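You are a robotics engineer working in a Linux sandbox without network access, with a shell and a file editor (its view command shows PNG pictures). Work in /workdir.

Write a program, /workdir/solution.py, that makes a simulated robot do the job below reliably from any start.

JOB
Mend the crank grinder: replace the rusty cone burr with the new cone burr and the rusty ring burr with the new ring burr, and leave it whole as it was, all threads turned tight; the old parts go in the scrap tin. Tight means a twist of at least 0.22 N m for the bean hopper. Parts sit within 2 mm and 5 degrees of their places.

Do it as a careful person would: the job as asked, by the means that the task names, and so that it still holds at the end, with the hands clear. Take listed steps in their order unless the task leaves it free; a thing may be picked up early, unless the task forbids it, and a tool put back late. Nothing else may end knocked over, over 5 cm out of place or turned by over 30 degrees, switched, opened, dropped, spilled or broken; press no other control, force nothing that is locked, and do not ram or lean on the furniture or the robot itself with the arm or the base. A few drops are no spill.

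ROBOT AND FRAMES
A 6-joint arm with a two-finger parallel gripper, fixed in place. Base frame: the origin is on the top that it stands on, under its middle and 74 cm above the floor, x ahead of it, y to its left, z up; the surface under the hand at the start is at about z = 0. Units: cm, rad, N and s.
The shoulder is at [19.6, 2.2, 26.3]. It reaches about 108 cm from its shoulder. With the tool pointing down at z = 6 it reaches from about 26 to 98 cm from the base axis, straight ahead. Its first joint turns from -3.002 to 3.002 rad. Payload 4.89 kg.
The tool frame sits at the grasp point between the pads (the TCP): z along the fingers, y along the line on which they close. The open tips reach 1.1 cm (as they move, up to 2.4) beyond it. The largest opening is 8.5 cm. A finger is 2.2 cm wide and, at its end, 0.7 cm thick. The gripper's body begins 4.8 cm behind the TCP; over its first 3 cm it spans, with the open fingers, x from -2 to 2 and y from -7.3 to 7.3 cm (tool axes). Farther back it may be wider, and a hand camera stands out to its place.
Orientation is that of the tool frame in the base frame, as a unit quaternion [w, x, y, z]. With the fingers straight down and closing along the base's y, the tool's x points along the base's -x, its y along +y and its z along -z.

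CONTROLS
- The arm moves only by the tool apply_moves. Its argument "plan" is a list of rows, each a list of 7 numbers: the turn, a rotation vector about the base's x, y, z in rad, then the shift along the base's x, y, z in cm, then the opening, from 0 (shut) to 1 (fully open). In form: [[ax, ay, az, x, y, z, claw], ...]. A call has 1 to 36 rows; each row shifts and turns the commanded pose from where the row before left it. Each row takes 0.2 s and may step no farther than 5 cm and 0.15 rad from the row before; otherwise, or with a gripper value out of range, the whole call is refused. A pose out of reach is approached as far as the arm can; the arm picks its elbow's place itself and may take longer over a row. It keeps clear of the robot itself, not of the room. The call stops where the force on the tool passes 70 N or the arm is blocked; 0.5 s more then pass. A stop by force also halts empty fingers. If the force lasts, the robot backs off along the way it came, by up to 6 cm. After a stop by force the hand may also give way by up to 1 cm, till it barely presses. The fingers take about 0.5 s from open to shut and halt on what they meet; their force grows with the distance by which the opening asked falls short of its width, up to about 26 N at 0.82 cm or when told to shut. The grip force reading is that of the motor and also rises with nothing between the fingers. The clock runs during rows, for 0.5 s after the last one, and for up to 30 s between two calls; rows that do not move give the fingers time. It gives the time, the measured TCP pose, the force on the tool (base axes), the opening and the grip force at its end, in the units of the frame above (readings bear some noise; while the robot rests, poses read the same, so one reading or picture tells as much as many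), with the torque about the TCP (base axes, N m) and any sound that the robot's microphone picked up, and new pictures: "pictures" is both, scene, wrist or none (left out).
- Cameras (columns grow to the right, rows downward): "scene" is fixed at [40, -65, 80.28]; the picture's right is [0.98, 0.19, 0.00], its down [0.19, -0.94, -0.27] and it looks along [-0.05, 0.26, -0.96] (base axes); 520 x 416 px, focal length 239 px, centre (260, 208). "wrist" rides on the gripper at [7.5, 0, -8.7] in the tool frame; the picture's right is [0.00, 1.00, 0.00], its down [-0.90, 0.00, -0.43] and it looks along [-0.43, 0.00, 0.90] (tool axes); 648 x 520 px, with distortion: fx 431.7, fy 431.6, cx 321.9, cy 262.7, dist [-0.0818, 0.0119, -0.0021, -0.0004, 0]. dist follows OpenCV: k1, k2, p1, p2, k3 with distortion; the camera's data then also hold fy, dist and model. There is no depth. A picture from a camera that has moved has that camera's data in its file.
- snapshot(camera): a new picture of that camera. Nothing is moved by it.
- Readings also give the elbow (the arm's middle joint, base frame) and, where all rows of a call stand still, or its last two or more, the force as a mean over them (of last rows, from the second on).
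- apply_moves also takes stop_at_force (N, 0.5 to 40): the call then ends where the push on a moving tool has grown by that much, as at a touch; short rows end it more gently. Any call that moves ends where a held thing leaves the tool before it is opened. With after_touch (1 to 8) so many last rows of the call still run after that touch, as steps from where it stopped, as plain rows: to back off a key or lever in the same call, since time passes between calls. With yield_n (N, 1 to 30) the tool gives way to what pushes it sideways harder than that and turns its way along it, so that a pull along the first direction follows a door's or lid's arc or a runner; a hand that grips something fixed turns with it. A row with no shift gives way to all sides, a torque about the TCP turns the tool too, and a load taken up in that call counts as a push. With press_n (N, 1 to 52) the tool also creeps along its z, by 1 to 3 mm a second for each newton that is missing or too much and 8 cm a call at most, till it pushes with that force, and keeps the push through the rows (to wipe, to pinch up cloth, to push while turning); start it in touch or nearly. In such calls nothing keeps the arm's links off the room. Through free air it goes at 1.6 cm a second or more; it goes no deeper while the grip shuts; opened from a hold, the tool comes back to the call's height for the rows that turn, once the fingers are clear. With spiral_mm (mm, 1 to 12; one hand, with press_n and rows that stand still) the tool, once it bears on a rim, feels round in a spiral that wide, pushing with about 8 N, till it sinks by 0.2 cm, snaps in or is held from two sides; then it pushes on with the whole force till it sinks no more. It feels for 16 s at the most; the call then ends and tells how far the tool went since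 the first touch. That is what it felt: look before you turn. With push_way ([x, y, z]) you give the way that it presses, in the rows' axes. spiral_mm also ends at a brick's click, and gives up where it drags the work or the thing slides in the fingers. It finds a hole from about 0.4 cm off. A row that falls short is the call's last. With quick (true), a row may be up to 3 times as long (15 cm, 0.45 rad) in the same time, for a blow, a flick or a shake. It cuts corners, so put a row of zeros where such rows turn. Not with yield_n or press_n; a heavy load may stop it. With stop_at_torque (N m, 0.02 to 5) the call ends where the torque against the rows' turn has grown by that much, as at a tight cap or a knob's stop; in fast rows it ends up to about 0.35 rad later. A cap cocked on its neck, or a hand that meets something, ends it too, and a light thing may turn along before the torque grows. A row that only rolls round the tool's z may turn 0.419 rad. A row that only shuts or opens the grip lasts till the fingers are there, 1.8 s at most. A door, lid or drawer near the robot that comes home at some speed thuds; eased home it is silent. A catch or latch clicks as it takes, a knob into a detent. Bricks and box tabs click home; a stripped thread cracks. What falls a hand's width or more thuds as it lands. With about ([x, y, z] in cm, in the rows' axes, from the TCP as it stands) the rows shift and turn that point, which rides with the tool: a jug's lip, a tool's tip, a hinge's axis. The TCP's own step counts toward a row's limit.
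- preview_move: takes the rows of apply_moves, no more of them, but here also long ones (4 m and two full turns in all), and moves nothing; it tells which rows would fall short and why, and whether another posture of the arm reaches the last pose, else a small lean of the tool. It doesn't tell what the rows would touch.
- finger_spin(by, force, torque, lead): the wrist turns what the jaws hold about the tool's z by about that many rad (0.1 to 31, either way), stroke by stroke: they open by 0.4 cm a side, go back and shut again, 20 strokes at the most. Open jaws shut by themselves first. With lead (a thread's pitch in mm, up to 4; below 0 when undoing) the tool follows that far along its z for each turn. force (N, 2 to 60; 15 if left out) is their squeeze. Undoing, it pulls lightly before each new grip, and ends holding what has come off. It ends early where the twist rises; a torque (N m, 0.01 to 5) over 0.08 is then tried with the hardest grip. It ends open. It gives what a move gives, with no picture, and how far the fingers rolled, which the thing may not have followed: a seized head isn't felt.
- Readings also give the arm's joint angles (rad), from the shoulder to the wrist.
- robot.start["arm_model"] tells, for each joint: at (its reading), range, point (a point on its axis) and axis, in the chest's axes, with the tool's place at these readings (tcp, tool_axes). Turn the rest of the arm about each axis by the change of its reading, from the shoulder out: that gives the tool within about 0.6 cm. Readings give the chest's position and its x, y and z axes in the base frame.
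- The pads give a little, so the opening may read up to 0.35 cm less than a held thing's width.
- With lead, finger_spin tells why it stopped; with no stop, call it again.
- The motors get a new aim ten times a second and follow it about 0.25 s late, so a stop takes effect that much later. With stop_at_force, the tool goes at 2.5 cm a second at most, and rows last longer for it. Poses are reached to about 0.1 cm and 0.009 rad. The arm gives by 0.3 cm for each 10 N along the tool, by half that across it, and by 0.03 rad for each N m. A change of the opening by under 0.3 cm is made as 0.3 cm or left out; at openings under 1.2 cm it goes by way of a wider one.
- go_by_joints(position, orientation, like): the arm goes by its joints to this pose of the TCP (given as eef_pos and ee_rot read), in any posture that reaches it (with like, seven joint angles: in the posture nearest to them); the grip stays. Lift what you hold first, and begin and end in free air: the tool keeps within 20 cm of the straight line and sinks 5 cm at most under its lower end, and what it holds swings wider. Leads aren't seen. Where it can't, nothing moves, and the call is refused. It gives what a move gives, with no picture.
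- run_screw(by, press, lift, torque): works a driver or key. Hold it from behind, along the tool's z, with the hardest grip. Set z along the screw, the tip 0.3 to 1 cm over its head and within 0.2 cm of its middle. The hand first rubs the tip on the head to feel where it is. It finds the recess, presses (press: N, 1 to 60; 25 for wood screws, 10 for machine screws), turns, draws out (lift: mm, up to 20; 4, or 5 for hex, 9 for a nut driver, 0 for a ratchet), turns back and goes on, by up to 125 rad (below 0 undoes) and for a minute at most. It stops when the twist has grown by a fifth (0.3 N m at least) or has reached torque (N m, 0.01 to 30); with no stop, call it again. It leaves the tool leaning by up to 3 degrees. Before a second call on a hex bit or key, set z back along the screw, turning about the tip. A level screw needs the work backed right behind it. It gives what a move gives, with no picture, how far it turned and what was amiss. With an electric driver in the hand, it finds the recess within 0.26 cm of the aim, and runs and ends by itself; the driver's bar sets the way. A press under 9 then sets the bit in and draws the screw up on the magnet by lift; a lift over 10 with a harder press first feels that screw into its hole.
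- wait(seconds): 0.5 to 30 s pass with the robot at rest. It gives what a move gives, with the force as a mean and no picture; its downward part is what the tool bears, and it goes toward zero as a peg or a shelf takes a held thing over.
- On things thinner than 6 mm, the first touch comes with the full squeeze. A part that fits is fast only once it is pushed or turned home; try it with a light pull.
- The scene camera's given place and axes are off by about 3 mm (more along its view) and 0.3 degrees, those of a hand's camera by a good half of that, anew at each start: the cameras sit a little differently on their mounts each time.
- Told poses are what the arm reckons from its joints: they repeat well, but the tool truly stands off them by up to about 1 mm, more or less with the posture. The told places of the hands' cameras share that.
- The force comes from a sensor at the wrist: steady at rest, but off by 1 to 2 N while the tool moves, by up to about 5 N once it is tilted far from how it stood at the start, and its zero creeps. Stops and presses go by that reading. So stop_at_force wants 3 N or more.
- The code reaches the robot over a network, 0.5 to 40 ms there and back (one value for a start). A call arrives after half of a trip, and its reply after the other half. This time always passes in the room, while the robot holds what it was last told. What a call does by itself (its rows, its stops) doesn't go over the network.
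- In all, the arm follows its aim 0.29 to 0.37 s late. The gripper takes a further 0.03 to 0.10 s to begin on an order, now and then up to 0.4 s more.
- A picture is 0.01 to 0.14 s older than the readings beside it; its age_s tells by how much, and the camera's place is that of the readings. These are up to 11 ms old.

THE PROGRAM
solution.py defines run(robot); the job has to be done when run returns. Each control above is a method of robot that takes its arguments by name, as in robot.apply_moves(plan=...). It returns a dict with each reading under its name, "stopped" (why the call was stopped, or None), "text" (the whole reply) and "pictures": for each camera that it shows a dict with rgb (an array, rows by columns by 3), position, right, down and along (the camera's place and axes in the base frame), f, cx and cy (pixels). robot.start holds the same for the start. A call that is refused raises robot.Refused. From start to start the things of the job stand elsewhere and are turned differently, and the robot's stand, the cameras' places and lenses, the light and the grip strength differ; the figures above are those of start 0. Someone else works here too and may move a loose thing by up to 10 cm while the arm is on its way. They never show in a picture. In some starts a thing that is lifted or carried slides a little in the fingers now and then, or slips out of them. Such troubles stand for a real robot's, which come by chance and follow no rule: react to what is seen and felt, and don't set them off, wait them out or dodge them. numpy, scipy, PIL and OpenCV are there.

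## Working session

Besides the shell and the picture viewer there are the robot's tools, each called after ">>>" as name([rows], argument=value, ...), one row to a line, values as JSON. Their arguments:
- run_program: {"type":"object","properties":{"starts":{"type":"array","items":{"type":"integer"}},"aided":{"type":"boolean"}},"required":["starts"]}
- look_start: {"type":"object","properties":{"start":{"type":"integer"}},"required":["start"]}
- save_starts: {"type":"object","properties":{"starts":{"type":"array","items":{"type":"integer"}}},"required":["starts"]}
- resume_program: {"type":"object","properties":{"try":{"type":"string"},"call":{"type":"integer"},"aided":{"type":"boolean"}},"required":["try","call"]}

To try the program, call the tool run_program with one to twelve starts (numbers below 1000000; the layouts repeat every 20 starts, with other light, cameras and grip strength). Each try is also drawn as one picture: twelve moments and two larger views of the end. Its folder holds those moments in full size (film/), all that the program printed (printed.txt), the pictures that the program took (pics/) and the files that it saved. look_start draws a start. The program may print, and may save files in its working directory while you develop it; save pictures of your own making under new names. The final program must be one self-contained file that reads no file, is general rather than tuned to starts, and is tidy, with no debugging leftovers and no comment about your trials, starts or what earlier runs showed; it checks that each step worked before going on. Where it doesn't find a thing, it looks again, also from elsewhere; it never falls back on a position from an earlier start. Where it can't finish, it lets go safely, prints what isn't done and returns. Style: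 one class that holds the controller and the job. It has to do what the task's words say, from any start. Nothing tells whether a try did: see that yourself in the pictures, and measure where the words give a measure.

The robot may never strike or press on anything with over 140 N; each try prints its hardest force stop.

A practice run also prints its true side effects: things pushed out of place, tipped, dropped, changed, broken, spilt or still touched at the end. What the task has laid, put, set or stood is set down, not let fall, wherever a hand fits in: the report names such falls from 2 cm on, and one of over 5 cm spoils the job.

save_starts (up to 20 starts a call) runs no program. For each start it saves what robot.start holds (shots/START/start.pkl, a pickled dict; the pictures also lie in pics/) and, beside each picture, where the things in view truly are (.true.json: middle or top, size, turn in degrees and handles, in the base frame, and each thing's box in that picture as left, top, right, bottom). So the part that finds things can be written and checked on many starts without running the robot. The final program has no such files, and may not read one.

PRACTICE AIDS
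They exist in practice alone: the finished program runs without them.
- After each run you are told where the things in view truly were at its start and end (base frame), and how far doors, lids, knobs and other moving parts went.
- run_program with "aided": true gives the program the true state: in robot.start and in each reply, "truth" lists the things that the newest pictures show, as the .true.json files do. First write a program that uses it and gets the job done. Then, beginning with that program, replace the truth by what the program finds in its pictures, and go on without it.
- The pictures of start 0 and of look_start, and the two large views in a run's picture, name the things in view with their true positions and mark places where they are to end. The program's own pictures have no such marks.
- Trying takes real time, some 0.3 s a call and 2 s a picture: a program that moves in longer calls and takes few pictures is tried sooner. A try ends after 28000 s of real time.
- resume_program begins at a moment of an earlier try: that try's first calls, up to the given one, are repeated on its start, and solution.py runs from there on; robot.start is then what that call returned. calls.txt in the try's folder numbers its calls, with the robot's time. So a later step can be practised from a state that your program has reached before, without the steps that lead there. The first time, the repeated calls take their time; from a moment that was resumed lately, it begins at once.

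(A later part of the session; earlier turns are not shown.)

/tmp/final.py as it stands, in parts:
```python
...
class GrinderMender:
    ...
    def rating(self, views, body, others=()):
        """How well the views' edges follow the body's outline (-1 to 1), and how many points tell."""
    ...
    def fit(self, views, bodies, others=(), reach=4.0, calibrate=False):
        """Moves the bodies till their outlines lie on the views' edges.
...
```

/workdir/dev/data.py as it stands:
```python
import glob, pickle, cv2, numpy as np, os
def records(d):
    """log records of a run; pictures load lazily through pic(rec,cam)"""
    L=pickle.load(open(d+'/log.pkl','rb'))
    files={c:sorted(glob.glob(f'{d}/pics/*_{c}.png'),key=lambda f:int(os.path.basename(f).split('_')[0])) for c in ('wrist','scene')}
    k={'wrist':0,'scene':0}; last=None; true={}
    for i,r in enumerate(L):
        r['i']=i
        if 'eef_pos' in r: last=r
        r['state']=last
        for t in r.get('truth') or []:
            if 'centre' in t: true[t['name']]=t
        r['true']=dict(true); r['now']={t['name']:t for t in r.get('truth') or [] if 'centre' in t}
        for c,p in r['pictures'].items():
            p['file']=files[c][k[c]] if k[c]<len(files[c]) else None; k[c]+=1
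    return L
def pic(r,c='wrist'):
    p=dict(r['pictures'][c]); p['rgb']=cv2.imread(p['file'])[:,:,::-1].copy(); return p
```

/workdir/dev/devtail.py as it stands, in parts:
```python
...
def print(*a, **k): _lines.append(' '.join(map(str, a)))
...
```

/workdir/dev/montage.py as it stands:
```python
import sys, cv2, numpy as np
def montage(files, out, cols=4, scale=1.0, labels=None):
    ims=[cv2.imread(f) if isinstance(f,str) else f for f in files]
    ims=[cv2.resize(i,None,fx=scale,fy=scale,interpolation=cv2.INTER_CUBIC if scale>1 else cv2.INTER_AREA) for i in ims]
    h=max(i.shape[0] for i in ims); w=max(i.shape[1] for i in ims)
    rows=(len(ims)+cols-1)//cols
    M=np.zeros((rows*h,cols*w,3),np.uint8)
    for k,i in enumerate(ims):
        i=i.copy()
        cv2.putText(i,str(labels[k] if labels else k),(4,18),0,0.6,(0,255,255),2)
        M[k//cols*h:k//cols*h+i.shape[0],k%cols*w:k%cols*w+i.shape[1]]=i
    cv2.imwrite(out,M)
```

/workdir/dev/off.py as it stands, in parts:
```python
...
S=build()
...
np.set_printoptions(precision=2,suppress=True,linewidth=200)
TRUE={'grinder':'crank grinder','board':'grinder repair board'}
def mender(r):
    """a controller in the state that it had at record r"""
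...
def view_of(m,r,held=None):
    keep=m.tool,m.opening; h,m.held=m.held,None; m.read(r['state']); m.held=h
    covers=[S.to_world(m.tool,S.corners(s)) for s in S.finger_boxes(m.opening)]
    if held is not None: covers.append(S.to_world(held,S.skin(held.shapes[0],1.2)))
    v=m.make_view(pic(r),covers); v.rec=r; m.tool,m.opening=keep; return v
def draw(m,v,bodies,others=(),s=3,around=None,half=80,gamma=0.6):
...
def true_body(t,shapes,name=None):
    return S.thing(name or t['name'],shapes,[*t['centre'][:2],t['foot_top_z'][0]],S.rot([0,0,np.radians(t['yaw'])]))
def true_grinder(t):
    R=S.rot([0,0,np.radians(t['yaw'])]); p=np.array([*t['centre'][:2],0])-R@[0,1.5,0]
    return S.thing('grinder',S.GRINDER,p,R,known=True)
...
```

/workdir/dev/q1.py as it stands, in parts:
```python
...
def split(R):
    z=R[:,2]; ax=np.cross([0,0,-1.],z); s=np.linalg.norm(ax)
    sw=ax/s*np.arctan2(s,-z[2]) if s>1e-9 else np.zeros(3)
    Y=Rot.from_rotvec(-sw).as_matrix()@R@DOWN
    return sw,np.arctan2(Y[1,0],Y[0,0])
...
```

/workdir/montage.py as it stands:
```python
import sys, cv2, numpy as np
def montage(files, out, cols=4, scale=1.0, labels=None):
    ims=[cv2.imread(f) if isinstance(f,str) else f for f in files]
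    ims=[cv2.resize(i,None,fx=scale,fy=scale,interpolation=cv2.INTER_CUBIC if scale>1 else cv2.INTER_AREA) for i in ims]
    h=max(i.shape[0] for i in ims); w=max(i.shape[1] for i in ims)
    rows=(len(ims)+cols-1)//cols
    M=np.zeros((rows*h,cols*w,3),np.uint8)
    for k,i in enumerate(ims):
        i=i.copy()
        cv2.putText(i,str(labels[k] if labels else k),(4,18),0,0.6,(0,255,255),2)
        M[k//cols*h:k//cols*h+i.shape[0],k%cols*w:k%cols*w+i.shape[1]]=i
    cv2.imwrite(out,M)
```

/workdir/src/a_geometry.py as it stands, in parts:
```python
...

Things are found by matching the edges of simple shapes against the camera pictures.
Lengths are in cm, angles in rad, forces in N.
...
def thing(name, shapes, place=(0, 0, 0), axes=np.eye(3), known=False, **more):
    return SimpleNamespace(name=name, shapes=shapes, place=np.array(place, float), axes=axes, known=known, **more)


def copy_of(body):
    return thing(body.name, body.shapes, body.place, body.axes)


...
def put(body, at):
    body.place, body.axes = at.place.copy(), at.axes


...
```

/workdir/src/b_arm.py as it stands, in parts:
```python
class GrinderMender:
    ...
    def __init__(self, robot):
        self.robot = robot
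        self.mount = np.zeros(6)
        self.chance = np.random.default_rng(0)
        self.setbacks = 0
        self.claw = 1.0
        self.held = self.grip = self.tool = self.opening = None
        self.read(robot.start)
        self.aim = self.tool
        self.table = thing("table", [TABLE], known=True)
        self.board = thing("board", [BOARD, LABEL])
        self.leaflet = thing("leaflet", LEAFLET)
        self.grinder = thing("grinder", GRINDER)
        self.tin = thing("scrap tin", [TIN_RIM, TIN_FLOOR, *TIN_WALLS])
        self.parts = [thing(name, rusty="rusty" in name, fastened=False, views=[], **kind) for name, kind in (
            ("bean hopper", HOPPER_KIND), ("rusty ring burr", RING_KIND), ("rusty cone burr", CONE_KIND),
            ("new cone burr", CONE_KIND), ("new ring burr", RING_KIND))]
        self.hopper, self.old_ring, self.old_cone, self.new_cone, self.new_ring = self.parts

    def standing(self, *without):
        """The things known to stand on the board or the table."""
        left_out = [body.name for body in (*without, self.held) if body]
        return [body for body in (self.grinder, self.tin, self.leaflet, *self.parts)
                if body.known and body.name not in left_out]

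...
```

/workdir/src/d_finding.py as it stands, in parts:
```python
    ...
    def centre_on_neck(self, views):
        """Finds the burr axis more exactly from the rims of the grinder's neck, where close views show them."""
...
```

```bash
cd /workdir && cat > dev/axis.py <<'E'
from off import *
import sys
def insp(L):
    """pairs of records of each inspection"""
    R=[r for r in L if 'wrist' in r['pictures'] and r['tag'].startswith('inspect')]
    return list(zip(R[::2],R[1::2]))
ims=[]
for run in sorted(glob.glob('runs/017_start*')):
    L=records(run)
    for a,b in insp(L):
        name=a['tag'].split(':')[1]; t=b['true'].get(name)
        if not t or t['centre'][2]<14 or t['tilt']>3: continue
        m=mender(b); part=[p for p in m.parts if p.name==name][0]
        V=[view_of(m,r) for r in (a,b)]
        g=true_grinder(b['true']['crank grinder']); tb=true_body(t,part.shapes); g.place[:2]=0.5*(g.place[:2]+tb.place[:2])
        S.put(part,tb); part.known=True
        m.fit(V,[(part,(0.1,0.1,0.1,1e-4,1e-4,1e-4))],m.standing(part),reach=3)
        others=m.standing(m.grinder); out=[]
        body=S.copy_of(g); m.fit(V,[(body,(0.3,0.3,1e-3,1e-4,1e-4,0.04))],others,reach=4)
        n=S.thing('grinder',[S.NECK],g.place,g.axes); m.fit(V,[(n,(0.1,0.1,1e-3,1e-4,1e-4,1e-4))],others,reach=3)
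        S.put(m.grinder,g); m.centre_on_neck(V); n2=S.thing('grinder',[S.NECK],m.grinder.place,g.axes)
        f=lambda x:'%5.2f %5.2f'%tuple((x.place-g.place)[:2])
        print(run[-2:],b['i'],name[:9].ljust(9),'part',f(part),'| body',f(body),'%.2f'%m.rating(V,body,others)[0],'| neck',f(n),'%.2f %d'%m.rating(V,n,others),'| multi',f(n2),'%.2f'%m.rating(V,n2,others)[0])
        if run[-1]=='7' and b['i'] in range(190,200) or run[-1]=='9' and 'new cone' in name: ims+=[draw(m,v,[n,part],others+[g],s=4,around=g.place+[0,0,15],half=70) for v in V]
montage(ims,'view/a.png',2)
E
./py dev/axis.py
```

```text
t0 27 bean hopp part  0.02 -0.06 | body -0.01 -0.04 0.80 | neck  0.00  0.00 0.00 0 | multi  0.00  0.00 0.00
t0 62 rusty rin part -0.01 -0.05 | body  0.00 -0.05 0.78 | neck -0.00 -0.05 0.72 97 | multi -0.00 -0.06 0.72
t0 96 rusty con part  0.02 -0.05 | body  0.01 -0.06 0.80 | neck  0.01 -0.05 0.80 158 | multi  0.03 -0.07 0.80
t0 204 new cone  part -0.02 -0.06 | body -0.02 -0.08 0.80 | neck -0.01 -0.08 0.76 158 | multi  0.03 -0.12 0.78
t0 240 new ring  part -0.01 -0.05 | body -0.00 -0.07 0.73 | neck -0.01 -0.06 0.57 94 | multi -0.01 -0.06 0.57
t0 269 new ring  part -0.04 -0.03 | body -0.01 -0.06 0.76 | neck  0.01 -0.08 0.66 99 | multi  0.03 -0.10 0.67
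t0 302 bean hopp part  0.02 -0.06 | body  0.04 -0.07 0.74 | neck  0.00  0.00 0.00 0 | multi  0.00  0.00 0.00
t2 27 bean hopp part -0.04 -0.03 | body -0.09  0.01 0.86 | neck  0.00  0.00 0.00 0 | multi  0.00  0.00 0.00
t2 62 rusty rin part -0.09  0.02 | body -0.08 -0.01 0.84 | neck -0.09  0.00 0.78 99 | multi -0.09  0.00 0.78
t2 96 rusty con part -0.07 -0.02 | body -0.07 -0.01 0.86 | neck -0.07 -0.01 0.84 158 | multi -0.07 -0.01 0.84
t2 159 new cone  part -0.09  0.01 | body -0.10  0.02 0.86 | neck -0.09  0.00 0.85 158 | multi -0.09  0.01 0.85
t2 195 new ring  part -0.07  0.01 | body -0.10 -0.05 0.85 | neck -0.08 -0.07 0.71 99 | multi -0.09 -0.07 0.73
t2 228 bean hopp part -0.02 -0.04 | body -0.04 -0.07 0.83 | neck  0.00  0.00 0.00 0 | multi  0.00  0.00 0.00
t3 26 bean hopp part  0.04  0.01 | body  0.02  0.00 0.88 | neck  0.00  0.00 0.00 0 | multi  0.00  0.00 0.00
t3 66 rusty rin part  0.03  0.03 | body -0.03  0.00 0.86 | neck -0.01 -0.00 0.81 99 | multi -0.01 -0.00 0.81
t3 100 rusty con part  0.08  0.02 | body  0.04 -0.00 0.87 | neck  0.04  0.00 0.82 158 | multi  0.02  0.02 0.83
t3 163 new cone  part  0.04  0.01 | body  0.04 -0.03 0.89 | neck  0.04 -0.02 0.82 158 | multi  0.04 -0.03 0.83
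t3 199 new ring  part  0.03  0.01 | body  0.02 -0.01 0.84 | neck  0.02  0.02 0.69 94 | multi  0.02  0.02 0.69
t3 228 new ring  part  0.04  0.01 | body  0.05 -0.04 0.82 | neck  0.03 -0.03 0.68 98 | multi -0.20 -0.23 0.72
t3 258 new ring  part  0.06  0.05 | body  0.01 -0.02 0.84 | neck  0.02 -0.03 0.73 98 | multi  0.02 -0.04 0.74
t3 291 bean hopp part -0.01  0.01 | body -0.00 -0.01 0.79 | neck  0.00  0.00 0.00 0 | multi  0.00  0.00 0.00
t4 26 bean hopp part -0.08  0.02 | body -0.09  0.01 0.82 | neck  0.00  0.00 0.00 0 | multi  0.00  0.00 0.00
t4 61 rusty rin part -0.03 -0.02 | body -0.00 -0.01 0.82 | neck -0.01 -0.02 0.73 98 | multi -0.01 -0.04 0.73
t4 95 rusty con part -0.01 -0.02 | body -0.01 -0.02 0.84 | neck -0.01 -0.02 0.82 158 | multi -0.01 -0.02 0.82
t4 157 new cone  part -0.02 -0.00 | body -0.02  0.01 0.84 | neck -0.02  0.01 0.82 158 | multi -0.03  0.00 0.82
t4 193 new ring  part -0.05  0.00 | body -0.02 -0.03 0.81 | neck -0.04 -0.03 0.66 96 | multi -0.11 -0.00 0.67
t4 226 bean hopp part -0.07 -0.02 | body -0.04 -0.03 0.76 | neck  0.00  0.00 0.00 0 | multi  0.00  0.00 0.00
t5 26 bean hopp part  0.00  0.02 | body -0.01  0.07 0.81 | neck  0.00  0.00 0.00 0 | multi  0.00  0.00 0.00
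t5 104 rusty rin part -0.04  0.09 | body -0.02  0.08 0.81 | neck -0.04  0.06 0.75 99 | multi -0.04  0.06 0.75
t5 138 rusty con part -0.03  0.06 | body -0.02  0.06 0.84 | neck -0.02  0.06 0.81 158 | multi -0.03  0.06 0.81
t5 201 new cone  part -0.04  0.05 | body -0.05  0.07 0.83 | neck -0.05  0.07 0.81 158 | multi -0.05  0.07 0.81
t5 237 new ring  part -0.05  0.06 | body -0.05  0.00 0.80 | neck -0.06  0.00 0.68 99 | multi -0.06  0.00 0.68
t5 271 bean hopp part  0.02  0.01 | body  0.04  0.00 0.83 | neck  0.00  0.00 0.00 0 | multi  0.00  0.00 0.00
t5 285 bean hopp part  0.00  0.01 | body  0.02  0.05 0.77 | neck  0.00  0.00 0.00 0 | multi  0.00  0.00 0.00
t6 26 bean hopp part -0.06 -0.00 | body -0.08  0.02 0.88 | neck  0.00  0.00 0.00 0 | multi  0.00  0.00 0.00
t6 61 rusty rin part -0.06  0.05 | body -0.06  0.02 0.85 | neck -0.06  0.03 0.75 98 | multi -0.08  0.03 0.78
t6 95 rusty con part -0.06  0.05 | body -0.07  0.03 0.86 | neck -0.06  0.04 0.82 158 | multi -0.06  0.04 0.82
t6 166 new cone  part -0.03  0.06 | body -0.03  0.05 0.86 | neck -0.03  0.06 0.82 158 | multi -0.04  0.07 0.82
t6 203 new ring  part -0.05 -0.01 | body -0.05 -0.02 0.83 | neck -0.07 -0.02 0.71 99 | multi -0.04 -0.06 0.72
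t6 237 bean hopp part -0.06  0.00 | body -0.04 -0.03 0.84 | neck  0.00  0.00 0.00 0 | multi  0.00  0.00 0.00
t7 27 bean hopp part -0.03 -0.03 | body  0.00 -0.02 0.85 | neck  0.00  0.00 0.00 0 | multi  0.00  0.00 0.00
t7 62 rusty rin part -0.08 -0.00 | body -0.10  0.02 0.81 | neck -0.05 -0.00 0.73 99 | multi -0.12 -0.00 0.73
t7 96 rusty con part -0.09 -0.00 | body -0.07 -0.01 0.86 | neck -0.08 -0.02 0.81 158 | multi -0.08 -0.02 0.81
t7 159 new cone  part -0.09  0.01 | body -0.09  0.01 0.83 | neck -0.07 -0.01 0.83 158 | multi -0.07 -0.01 0.83
t7 196 new ring  part -0.11  0.05 | body -0.05  0.02 0.82 | neck -0.04  0.01 0.66 97 | multi  0.18 -0.23 0.69
t7 226 new ring  part -0.05 -0.01 | body -0.09  0.02 0.81 | neck -0.10  0.01 0.67 99 | multi -0.12  0.02 0.68
t7 241 new ring  part -0.04  0.00 | body -0.08  0.00 0.78 | neck -0.06 -0.00 0.69 98 | multi -0.08  0.01 0.70
t7 275 new ring  part -0.00 -0.01 | body -0.02  0.04 0.78 | neck -0.04  0.05 0.66 99 | multi  0.21  0.04 0.69
t7 305 new ring  part -0.06  0.03 | body -0.04 -0.01 0.80 | neck  0.00 -0.02 0.69 98 | multi  0.10  0.02 0.72
t7 335 new ring  part -0.11  0.02 | body -0.05 -0.00 0.80 | neck -0.04 -0.01 0.67 97 | multi  0.07 -0.22 0.69
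t7 368 bean hopp part -0.05  0.03 | body -0.09  0.07 0.78 | neck  0.00  0.00 0.00 0 | multi  0.00  0.00 0.00
t9 26 bean hopp part -0.03 -0.04 | body -0.04 -0.08 0.83 | neck  0.00  0.00 0.00 0 | multi  0.00  0.00 0.00
t9 61 rusty rin part  0.02 -0.05 | body  0.04 -0.11 0.84 | neck  0.03 -0.07 0.78 98 | multi  0.03 -0.07 0.78
t9 95 rusty con part  0.02 -0.06 | body  0.03 -0.08 0.85 | neck  0.03 -0.06 0.82 158 | multi  0.06 -0.05 0.82
t9 185 new cone  part -0.02 -0.04 | body  0.01 -0.07 0.84 | neck  0.02 -0.07 0.80 158 | multi  0.02 -0.07 0.80
t9 222 new ring  part  0.01 -0.05 | body  0.02 -0.14 0.77 | neck  0.01 -0.07 0.65 98 | multi  0.01 -0.07 0.65
t9 252 new ring  part -0.01 -0.07 | body -0.04 -0.14 0.82 | neck -0.05 -0.12 0.67 98 | multi -0.06 -0.15 0.74
t9 285 bean hopp part  0.01 -0.02 | body  0.03 -0.11 0.85 | neck  0.00  0.00 0.00 0 | multi  0.00  0.00 0.00
```

View /workdir/view/a.png

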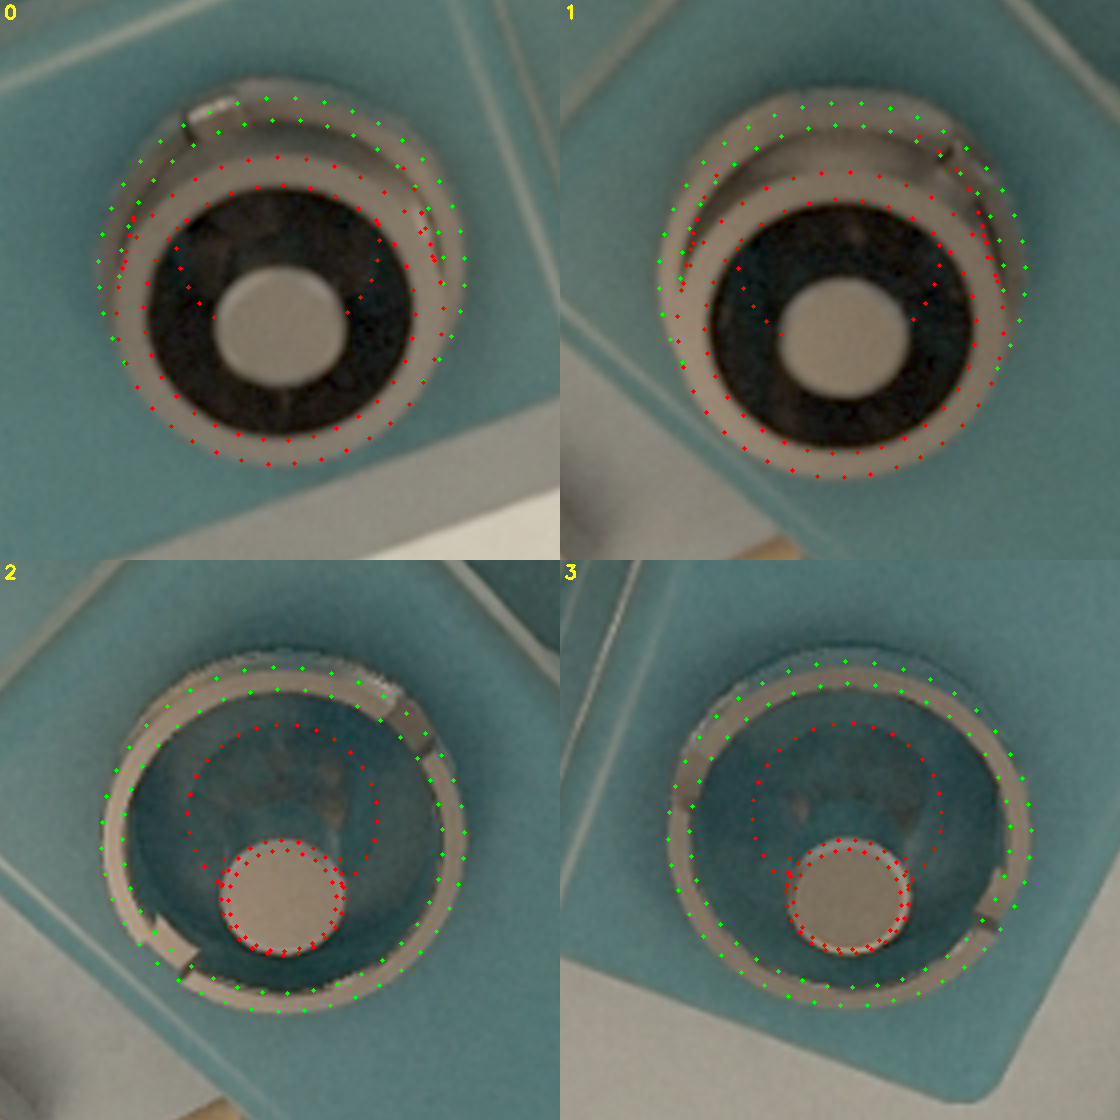

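```bash
cd /workdir && cat src/a_geometry.py src/b_arm.py
```

```text
"""Replaces the rusty cone burr and ring burr of a crank grinder with the new ones.

Things are found by matching the edges of simple shapes against the camera pictures.
Lengths are in cm, angles in rad, forces in N.
"""
import heapq
from functools import lru_cache
from types import SimpleNamespace

import cv2
import numpy as np
from scipy.spatial.transform import Rotation

UP = np.array([0.0, 0.0, 1.0])
DOWN = np.diag([-1.0, 1.0, -1.0])


def box(x, y, z, fillet=0.0, drawn=True, solid=True):
    """A box between the given limits: if drawn, its edges show; if solid, it hides and obstructs."""
    low, high = np.array([x, y, z], float).T
    return SimpleNamespace(is_box=True, middle=(low + high) / 2, half=(high - low) / 2,
                           fillet=fillet, drawn=drawn, solid=solid)


def lathe(outer, bore, rims):
    """A solid of revolution about z: its outer and inner profile and its sharp rims, as (z, radius)."""
    outer = np.array(outer, float)
    low, high, radius = outer[0, 0], outer[-1, 0], outer[:, 1].max()
    return SimpleNamespace(is_box=False, middle=UP * (low + high) / 2,
                           half=np.array([radius, radius, (high - low) / 2]),
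                           outer=outer, bore=np.array(bore, float), rims=rims, drawn=True, solid=True)


# The grinder's frame lies on the table under the burr axis: x toward the crank, y toward the back.
BOARD_TOP, PLATE_TOP, SEAT, NECK_TOP = 1.1, 3.0, 13.6, 14.9
TABLE = box((-200, 200), (-200, 200), (-20, 0), drawn=False)
BOARD = box((-24, 24), (-15.5, 17.5), (0, BOARD_TOP), 0.05)
LABEL = box((-22, -12), (-8.5, 10.5), (1.14, 1.15))
LEAFLET = [box((10, 56), (19 + 3 * k, 39 - 3 * k), (0, 9 * k + 9), drawn=False) for k in range(3)]
NECK = lathe([(SEAT, 2.57), (NECK_TOP, 2.57)], [(SEAT, 2.27), (NECK_TOP, 2.27)],
             [(NECK_TOP, 2.57), (NECK_TOP, 2.27)])
PLATE = box((-5.95, 5.95), (-6.47, 9.47), (BOARD_TOP, PLATE_TOP), 0.7)
HEAD = box((-4.17, 4.17), (-4.17, 8.64), (9.0, 13.52), 0.6)
GRINDER = [PLATE, HEAD, NECK, box((-3, 3), (3.5, 8.5), (PLATE_TOP, 9.0), drawn=False),
           box((4, 9.5), (4.5, 7.1), (5.5, 12), drawn=False)]
TIN_RIM = box((-5.31, 5.31), (-7.31, 7.31), (1.84, 2.3), 0.14, solid=False)
TIN_FLOOR = box((-5.2, 5.2), (-7.2, 7.2), (0, 0.4), drawn=False)
TIN_WALLS = [box(x, y, (0, 2.2), drawn=False)
             for x, y in (((-5.5, -5.2), (-7.5, 7.5)), ((5.2, 5.5), (-7.5, 7.5)),
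                          ((-5.5, 5.5), (-7.5, -7.2)), ((-5.5, 5.5), (7.2, 7.5)))]

# A part's frame lies in the middle of its underside.
HOPPER = lathe([(0, 2.97), (8, 2.96)], [(0, 2.6), (2.8, 2.6), (2.81, 1.68), (3.2, 1.68), (3.21, 2.66), (8, 2.66)],
               [(0, 2.97), (0, 2.6), (2.7, 2.94), (3.2, 1.68), (8, 2.96), (8, 2.66)])
RING = lathe([(0, 2.15), (3, 2.15)], [(0, 1.49), (3, 1.79)], [(0, 2.15), (0, 1.49), (3, 2.15), (3, 1.79)])
CONE = lathe([(0, 1.4), (1.8, 0.8), (3.3, 0.8), (3.4, 0.7)], [(0, -1), (3.4, -1)], [(0, 1.4), (3.3, 0.8), (3.4, 0.7)])

# How each kind is handled: the height of the grip on it when taken from above, from the side and from
# below, how far the finger tips reach past that height, its tilt when it lies, and where its underside
# first meets the grinder and finally sits.
HOPPER_KIND = dict(shapes=[HOPPER], grip_heights=(5.0, 5.0, 3.0), bite=1.2, lying=np.pi / 2, meets=15.0, sits=13.8)
RING_KIND = dict(shapes=[RING], grip_heights=(2.35, 2.5, 0.8), bite=0.8, lying=np.pi / 2, meets=NECK_TOP, sits=SEAT,
                 key_period=np.pi, key_play=0.035)
CONE_KIND = dict(shapes=[CONE], grip_heights=(2.6, 2.95, 0.5), bite=0.7, lying=1.75, meets=15.4, sits=SEAT,
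                 key_period=np.pi / 3, key_play=0.16)
THREAD_PITCH_MM = 3
TIGHTENING_TORQUE = 0.32

# The hand and the arm.
FULL_OPENING = 8.5
CAMERA_PLACE = np.array([7.5, 0, -8.7])
CAMERA_SIGHT = np.array([-0.339, 0, 0.941])
MOUNT_SPREAD = (0.2, 0.2, 0.3, 0.004, 0.004, 0.004)
PIVOT = np.array([6.0, 0, 0])
SHOULDER_OFFSET, WRIST_LENGTH, LINK_RADIUS = 13.4, 24.2, 6.0
MOST_ROLL, MOST_LEAN = 2.7, np.radians(52)
TRAVEL_HEIGHT, HOVER_HEIGHT = 15.0, 19.5
NEAR, FAR, OVERVIEW = 24.0, 36.0, 52.0

# Shares of an outline that the pictures must bear out.
FAINT, FAIR, GOOD = 0.28, 0.4, 0.55
RUST_REDNESS = 0.33
ATTEMPTS = 10

# Raised where a step went wrong and is to be tried again.
Setback = InterruptedError


def unit(v):
    return v / np.maximum(np.linalg.norm(v, axis=-1, keepdims=True), 1e-9)


def wrap(angle):
    return (angle + np.pi) % (2 * np.pi) - np.pi


def rot(vector):
    return Rotation.from_rotvec(vector).as_matrix()


def rotvec(matrix):
    return Rotation.from_matrix(matrix).as_rotvec()


def swing(a, b):
    """The smallest turn, as a rotation vector, that takes direction a to direction b."""
    normal = np.cross(a, b)
    return unit(normal) * np.arctan2(np.linalg.norm(normal), np.dot(a, b))


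def grid(*axes):
    return np.stack(np.meshgrid(*axes, indexing="ij"), -1).reshape(-1, len(axes))


def pose(place, axes):
    return SimpleNamespace(place=np.array(place, float), axes=axes)


def thing(name, shapes, place=(0, 0, 0), axes=np.eye(3), known=False, **more):
    return SimpleNamespace(name=name, shapes=shapes, place=np.array(place, float), axes=axes, known=known, **more)


def copy_of(body):
    return thing(body.name, body.shapes, body.place, body.axes)


def best_of(rated):
    """The best of the pairs (rating, candidate)."""
    return max(rated, key=lambda pair: pair[0])


def compose(a, b):
    return pose(to_world(a, b.place), a.axes @ b.axes)


def inverse(a):
    return pose(-a.place @ a.axes, a.axes.T)


def raised(a, height):
    return pose(a.place + UP * height, a.axes)


def backed(tool, length):
    return pose(tool.place - length * tool.axes[:, 2], tool.axes)


def put(body, at):
    body.place, body.axes = at.place.copy(), at.axes


def is_near(a, b, length, angle):
    return np.linalg.norm(a.place - b.place) < length and np.linalg.norm(rotvec(a.axes.T @ b.axes)) < angle


def middle_of(body):
    return to_world(body, body.shapes[0].middle)


def solids(body):
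    return [shape for shape in body.shapes if shape.solid]


def tilt_of(body):
    return np.arccos(np.clip(body.axes[2, 2], -1, 1))


def to_local(body, points):
    return (points - body.place) @ body.axes


def to_world(body, points):
    return body.place + np.asarray(points, float) @ body.axes.T


def box_edges(shape, eye):
    """Points and tangents along the edges that bound a box as seen from eye."""
    offset, core = eye - shape.middle, shape.half - shape.fillet
    for k, i, j in ((0, 1, 2), (1, 2, 0), (2, 0, 1)):
        if core[k] < 1.5:
            continue
        tangent = np.eye(3)[k]
        steps = np.linspace(-1, 1, int(min(4 + 2 * core[k], 20))) * (core[k] - 1.0)
        for si, sj in ((-1, -1), (-1, 1), (1, -1), (1, 1)):
            if (si * offset[i] > shape.half[i]) != (sj * offset[j] > shape.half[j]):
                side = si * np.eye(3)[i] + sj * np.eye(3)[j]
                normal = unit(np.cross(tangent, offset - side * core))
                start = shape.middle + side * core + shape.fillet * normal * np.sign(normal @ side)
                yield start + steps[:, None] * tangent, np.tile(tangent, (len(steps), 1))


def lathe_edges(shape, eye):
    """Points and tangents along the rims and the flanks of a solid of revolution."""
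    for z, radius in shape.rims:
        a = np.linspace(0, 2 * np.pi, int(16 + 10 * radius), endpoint=False)
        yield (np.stack([radius * np.cos(a), radius * np.sin(a), z + 0 * a], 1),
               np.stack([-np.sin(a), np.cos(a), 0 * a], 1))
    for (z0, r0), (z1, r1) in zip(shape.outer, shape.outer[1:]):
        if z1 - z0 < 1.4:
            continue
        slope = (r1 - r0) / (z1 - z0)
        grazing = (r0 + slope * (eye[2] - z0)) / max(np.hypot(eye[0], eye[1]), 1e-6)
        if abs(grazing) < 0.9:
            count = int(2 + 2 * (z1 - z0) * np.hypot(eye[0], eye[1]) / np.linalg.norm(eye - shape.middle))
            steps = np.linspace(0.15, 0.85, count) * (z1 - z0)
            for a in np.arctan2(eye[1], eye[0]) + np.arccos(grazing) * np.array([-1, 1]):
                outward = np.array([np.cos(a), np.sin(a), 0.0])
                tangent = slope * outward + UP
                yield r0 * outward + z0 * UP + steps[:, None] * tangent, np.tile(unit(tangent), (count, 1))


def hides(shape, points, eye):
    """Which of the points the shape hides from eye."""
    rays = unit(eye - points)
    if shape.is_box:
        half = np.maximum(shape.half - 0.3 * shape.fillet - 0.04, 0)
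        ends = (shape.middle + np.array([-half, half])[:, None] - points) / np.where(rays == 0, 1e-9, rays)
        return np.maximum(ends.min(0).max(1), 0.1) < ends.max(0).min(1)
    size = np.linalg.norm(shape.half)
    steps = ((shape.middle - points) * rays).sum(1)[:, None] + np.linspace(-size, size, 48)
    spots = points[:, None] + steps[..., None] * rays[:, None]
    radius, z = np.hypot(spots[..., 0], spots[..., 1]), spots[..., 2]
    within = (steps > 0.03) & (abs(z - shape.middle[2]) < shape.half[2] - 0.03)
    under_skin = within & (radius < np.interp(z, *shape.outer.T) - 0.03)
    past_bore = within & (radius > np.interp(z, *shape.bore.T) + 0.03)
    return under_skin.any(1) & past_bore.any(1)


def hidden(bodies, points, eye):
    covered = np.zeros(len(points), bool)
    for body in bodies:
        for shape in solids(body):
            covered |= hides(shape, to_local(body, points), to_local(body, eye))
    return covered


def outline(body, eye, others=()):
    """The points and tangents of the body's edges that can be seen from eye."""
    pieces = [piece for shape in body.shapes if shape.drawn
              for piece in (box_edges if shape.is_box else lathe_edges)(shape, to_local(body, eye))]
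    points, tangents = (np.concatenate(column) for column in zip(*pieces))
    points = to_world(body, points)
    seen = ~hidden([body, *others], points, eye)
    return points[seen], tangents[seen] @ body.axes.T


def distance(body, points):
    """How far the points lie outside the body; hollow parts count as filled."""
    local, gaps = to_local(body, points), []
    for shape in solids(body):
        beyond = abs(local - shape.middle) - shape.half
        if not shape.is_box:
            radius = np.interp(local[..., 2], *shape.outer.T)
            beyond = np.stack([np.hypot(local[..., 0], local[..., 1]) - radius, beyond[..., 2]], -1)
        gaps.append(np.linalg.norm(np.maximum(beyond, 0), axis=-1) + np.minimum(beyond.max(-1), 0))
    return np.min(gaps, 0)


def finger_tip(opening):
    return 2.4 - 1.3 * (max(opening - 1.2, 0) / 7.3) ** 2


def finger_boxes(opening):
    """The pads and links of both fingers, in the tool frame."""
    tip, inner = finger_tip(opening), opening / 2
    limits = [(1.1, inner, inner + 0.75, tip - 3.75, tip),
              (0.9, inner + 0.7, inner + 1.3, tip - 3.75, tip - 0.8),
              (1.4, inner + 0.3, inner + 3.1, tip - 6, tip - 3.6),
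              (2.0, inner, max(inner + 3.1, 6.3), -8, tip - 5.4)]
    return [box((-x, x), sorted((side * y0, side * y1)), (z0, z1))
            for x, y0, y1, z0, z1 in limits for side in (-1, 1)]


def corners(shape):
    return shape.middle + shape.half * grid((-1, 1), (-1, 1), (-1, 1))


def lowest_point(part, axes):
    """From a part's origin to the point on which it would rest if it were turned like axes."""
    axis = axes[:, 2]
    downhill = unit(axis * axis[2] - UP) * (abs(axis[2]) < 0.999)
    rim = part.shapes[0].outer @ np.stack([axis, downhill])
    return rim[rim[:, 2] < rim[:, 2].min() + 0.03].mean(0)


def leanings(tilts):
    """Frames whose z leans by each of the tilts, all the way round."""
    return [rot(UP * a) @ rot([0, tilt, 0]) for tilt in tilts
            for a in np.linspace(0, 2 * np.pi, max(round(24 * np.sin(tilt)), 1), endpoint=False)]


def skin(shape, spacing):
    """Points all over a shape."""
    if shape.is_box:
        return shape.middle + grid(*(np.linspace(-half, half, 2 + int(2 * half / spacing)) for half in shape.half))
    z, a = grid(np.linspace(*shape.outer[[0, -1], 0], 2 + int(2 * shape.half[2] / spacing)),
                np.arange(16) * np.pi / 8).T
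    radius = np.interp(z, *shape.outer.T)
    return np.stack([radius * np.cos(a), radius * np.sin(a), z], 1)


@lru_cache(maxsize=None)
def hand_points(opening):
    """Points all over the fingers, the gripper's body and the camera, in the tool frame."""
    body = [box((-2, 2), (-4, 4), (-8, -4.8)), box((-5.6, -3.4), (-1.7, 1.7), (-11.8, -7.3)),
            box((3.8, 10.1), (-1.4, 1.4), (-12, -8.2)), lathe([(-20, 4), (-8, 3.8)], [], [])]
    return np.vstack([skin(shape, 1.2) for shape in finger_boxes(opening)] + [skin(shape, 1.8) for shape in body])


def wrist_frame(place, along):
    """For a tool at place that points along: its axes with the last joint at zero, and the elbow's axis."""
    wrist = place - WRIST_LENGTH * along - PIVOT
    bearing = np.arctan2(wrist[1], wrist[0]) - np.arcsin(min(SHOULDER_OFFSET / np.hypot(wrist[0], wrist[1]), 1))
    sideways = np.array([-np.sin(bearing), np.cos(bearing), 0])
    x = unit(np.cross(sideways, along))
    return np.stack([x, np.cross(along, x), along], 1), sideways


def roll_of(tool):
    """The angle of the last joint."""
    return rotvec(wrist_frame(tool.place, tool.axes[:, 2])[0].T @ tool.axes)[2]


def link_points(tool):
    """Points along the middle of the wrist's links and the lower forearm."""
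    axes, sideways = wrist_frame(tool.place, tool.axes[:, 2])
    wrist = tool.place - WRIST_LENGTH * tool.axes[:, 2]
    knee = wrist + 10 * axes[:, 0]
    forearm = knee - 12.7 * sideways
    joints = [wrist, knee, forearm, forearm + 15 * unit(PIVOT + 65 * UP - forearm)]
    return np.vstack([np.linspace(a, b, 4) for a, b in zip(joints, joints[1:])])


def path(start, goal, step, turn):
    """Poses from start to goal that go round the arm's base and keep the wrist's roll within its range."""
    def state(tool):
        x, y, z = tool.place
        return np.array([np.hypot(x, y), np.arctan2(y, x), z, roll_of(tool), *swing(-UP, tool.axes[:, 2])])

    def poses(count):
        for radius, bearing, z, roll, *lean in np.linspace(state(start), state(goal), count + 1):
            place = np.array([radius * np.cos(bearing), radius * np.sin(bearing), z])
            yield pose(place, wrist_frame(place, rot(lean) @ -UP)[0] @ rot(UP * roll))

    rough = rows_along(list(poses(8)))
    most = max(np.linalg.norm(rough[:, 3:], axis=1).max() / step, np.linalg.norm(rough[:, :3], axis=1).max() / turn)
    return list(poses(int(8 * most) + 1))


def rows_along(poses):
    return np.array([[*rotvec(b.axes @ a.axes.T), *(b.place - a.place)] for a, b in zip(poses, poses[1:])])

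class GrinderMender:
    """Sees the grinder and its parts, moves the arm and does the repair."""

    def __init__(self, robot):
        self.robot = robot
        self.mount = np.zeros(6)
        self.chance = np.random.default_rng(0)
        self.setbacks = 0
        self.claw = 1.0
        self.held = self.grip = self.tool = self.opening = None
        self.read(robot.start)
        self.aim = self.tool
        self.table = thing("table", [TABLE], known=True)
        self.board = thing("board", [BOARD, LABEL])
        self.leaflet = thing("leaflet", LEAFLET)
        self.grinder = thing("grinder", GRINDER)
        self.tin = thing("scrap tin", [TIN_RIM, TIN_FLOOR, *TIN_WALLS])
        self.parts = [thing(name, rusty="rusty" in name, fastened=False, views=[], **kind) for name, kind in (
            ("bean hopper", HOPPER_KIND), ("rusty ring burr", RING_KIND), ("rusty cone burr", CONE_KIND),
            ("new cone burr", CONE_KIND), ("new ring burr", RING_KIND))]
        self.hopper, self.old_ring, self.old_cone, self.new_cone, self.new_ring = self.parts

    def standing(self, *without):
        """The things known to stand on the board or the table."""
        left_out = [body.name for body in (*without, self.held) if body]
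        return [body for body in (self.grinder, self.tin, self.leaflet, *self.parts)
                if body.known and body.name not in left_out]

    # Moving

    def read(self, reply):
        w, x, y, z = reply["ee_rot"]
        self.tool = pose(reply["eef_pos"], Rotation.from_quat([x, y, z, w]).as_matrix())
        self.opening = reply["width"]
        if self.held:
            put(self.held, compose(self.tool, self.grip))

    def grips(self, part):
        """Whether the fingers stand as far apart as the part is wide."""
        radii = part.shapes[0].outer[:, 1]
        return 2 * radii.min() - 0.4 < self.opening < 2 * radii.max() + 0.9

    def send(self, rows, **options):
        """Runs the rows and gives the reply; anything but a clean run or a touch asked for is a setback."""
        reply = self.robot.apply_moves(plan=[[*map(float, row), self.claw] for row in rows], **options)
        self.read(reply)
        aim, stopped = self.aim, reply["stopped"] or ""
        for row in rows:
            aim = pose(aim.place + row[3:], rot(row[:3]) @ aim.axes)
        lag, twist = self.tool.place - aim.place, rotvec(self.tool.axes @ aim.axes.T)
        led = stopped or "press_n" in options
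        followed = not led and np.linalg.norm(lag) < 0.5 and np.linalg.norm(twist) < 0.05
        self.aim = pose(aim.place + 0.4 * lag, rot(0.4 * twist) @ aim.axes) if followed else self.tool
        if self.held and "left the tool" in stopped:
            self.read(self.robot.wait(seconds=1))
        if self.held and not self.grips(self.held):
            self.held.known, self.held = False, None
            raise Setback("it slipped out of the fingers")
        if any(sign in stopped for sign in ("left the tool", "limit", "blocked")):
            raise Setback(stopped)
        if not led and np.linalg.norm(lag) > 1.5:
            raise Setback("the arm fell short")
        return reply

    def follow(self, poses, **options):
        """Moves through the poses; tells whether a touch ended the move."""
        rows = rows_along(poses)
        return any(self.send(rows[k:k + 36], **options)["stopped"] for k in range(0, len(rows), 36))

    def move(self, goal, step=3.5, **options):
        return self.follow(path(self.aim, goal, step, 0.14), **options)

    def set_opening(self, opening):
        claw = float(np.clip(opening / FULL_OPENING, 0, 1))
        if claw != self.claw:
            self.claw = claw
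            self.send(np.zeros((1, 6)))

    def spin(self, way, **options):
        """Turns the hopper along its thread, 1 to tighten and -1 to undo; tells why that stopped, if it did."""
        turned, stopped = 0, None
        while not stopped and turned < 30:
            reply = self.robot.finger_spin(by=way * (31 - turned), force=30, lead=way * THREAD_PITCH_MM, **options)
            turned += max(abs(reply.get("fingers rolled", 0)), 5)
            stopped = reply["stopped"]
            self.read(reply)
        self.aim = self.tool
        self.claw = 0.0 if "still held" in (stopped or "") else min(self.opening / FULL_OPENING, 1.0)
        return stopped or ""

    # Planning

    def gaps(self, tools, opening, bodies, load=False):
        """How far hand, wrist and, with load, the held part stay from each of the bodies at all these poses."""
        points = hand_points(round(opening, 1))
        if load and self.held:
            points = np.vstack([points, to_world(self.grip, skin(self.held.shapes[0], 1.2))])
        points = np.vstack([to_world(tool, points) for tool in tools])
        links = np.vstack([link_points(tool) for tool in tools])
        return np.array([min(distance(body, points).min(), distance(body, links).min() - LINK_RADIUS)
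                         for body in bodies])

    def obstacles(self, *without):
        return [self.table, *[self.board] * self.board.known, *self.standing(*without)]

    def route(self, goal):
        """The corners of a way up, across and down to goal."""
        far = np.linalg.norm((goal.place - self.aim.place)[:2]) > 4
        height = max(self.aim.place[2], goal.place[2], TRAVEL_HEIGHT * far)
        while True:
            ends = [raised(end, height - end.place[2]) for end in (self.aim, goal)]
            if height > 45 or self.gaps(path(*ends, 2, 0.3), self.opening, self.obstacles(), True).min() > 2:
                return [*ends, goal]
            height += 1.5

    def travel(self, goal):
        for corner in self.route(goal):
            if not is_near(self.aim, corner, 0.1, 0.01):
                self.move(corner)

    def reaches(self, goal, standoff):
        turns = [self.aim, *self.route(backed(goal, standoff)), goal]
        poses = [self.aim] + [p for a, b in zip(turns, turns[1:]) for p in path(a, b, 12, 0.6)[1:]]
        reply = self.robot.preview_move(plan=[[*map(float, row), self.claw] for row in rows_along(poses)[:36]])
        return "row" not in str(reply.get("would fall short"))

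    def choose(self, options, standoff=0.0, least=0.08, target=None):
        """The best of the options (cost, tool pose, openings) that the arm reaches with the hand clear.

        The hand comes in along its fingers from standoff, at the first of the openings, round target.
        """
        bodies, roll_now = self.obstacles(target), roll_of(self.aim)
        queue = []
        for k, (cost, tool, _) in enumerate(options):
            roll = roll_of(tool)
            if abs(roll) < MOST_ROLL:
                variety = self.chance.random() * min(self.setbacks, 3) * 0.5
                queue.append((cost + 0.1 * abs(roll - roll_now) + 0.1 * roll ** 2 + variety, k, False))
        heapq.heapify(queue)
        previews = 0
        while queue and previews < 60:
            cost, k, clear = heapq.heappop(queue)
            _, tool, openings = options[k]
            if clear:
                previews += 1
                if self.reaches(tool, standoff):
                    return tool, openings[0]
                continue
            way = [backed(tool, length) for length in np.linspace(0, standoff, 3)]
            way += [raised(way[-1], height) for height in (4, 8)]
            gaps = np.minimum(self.gaps(way, openings[0], bodies), self.gaps([tool], openings[-1], bodies))
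            if gaps.min() > least and (not target or self.gaps(way[:2], openings[0], [target])[0] > 0.1):
                heapq.heappush(queue, (cost + 0.7 * (np.maximum(least + 1.5 - gaps, 0) ** 2).sum(), k, True))
        raise Setback("the hand finds no clear way")
```

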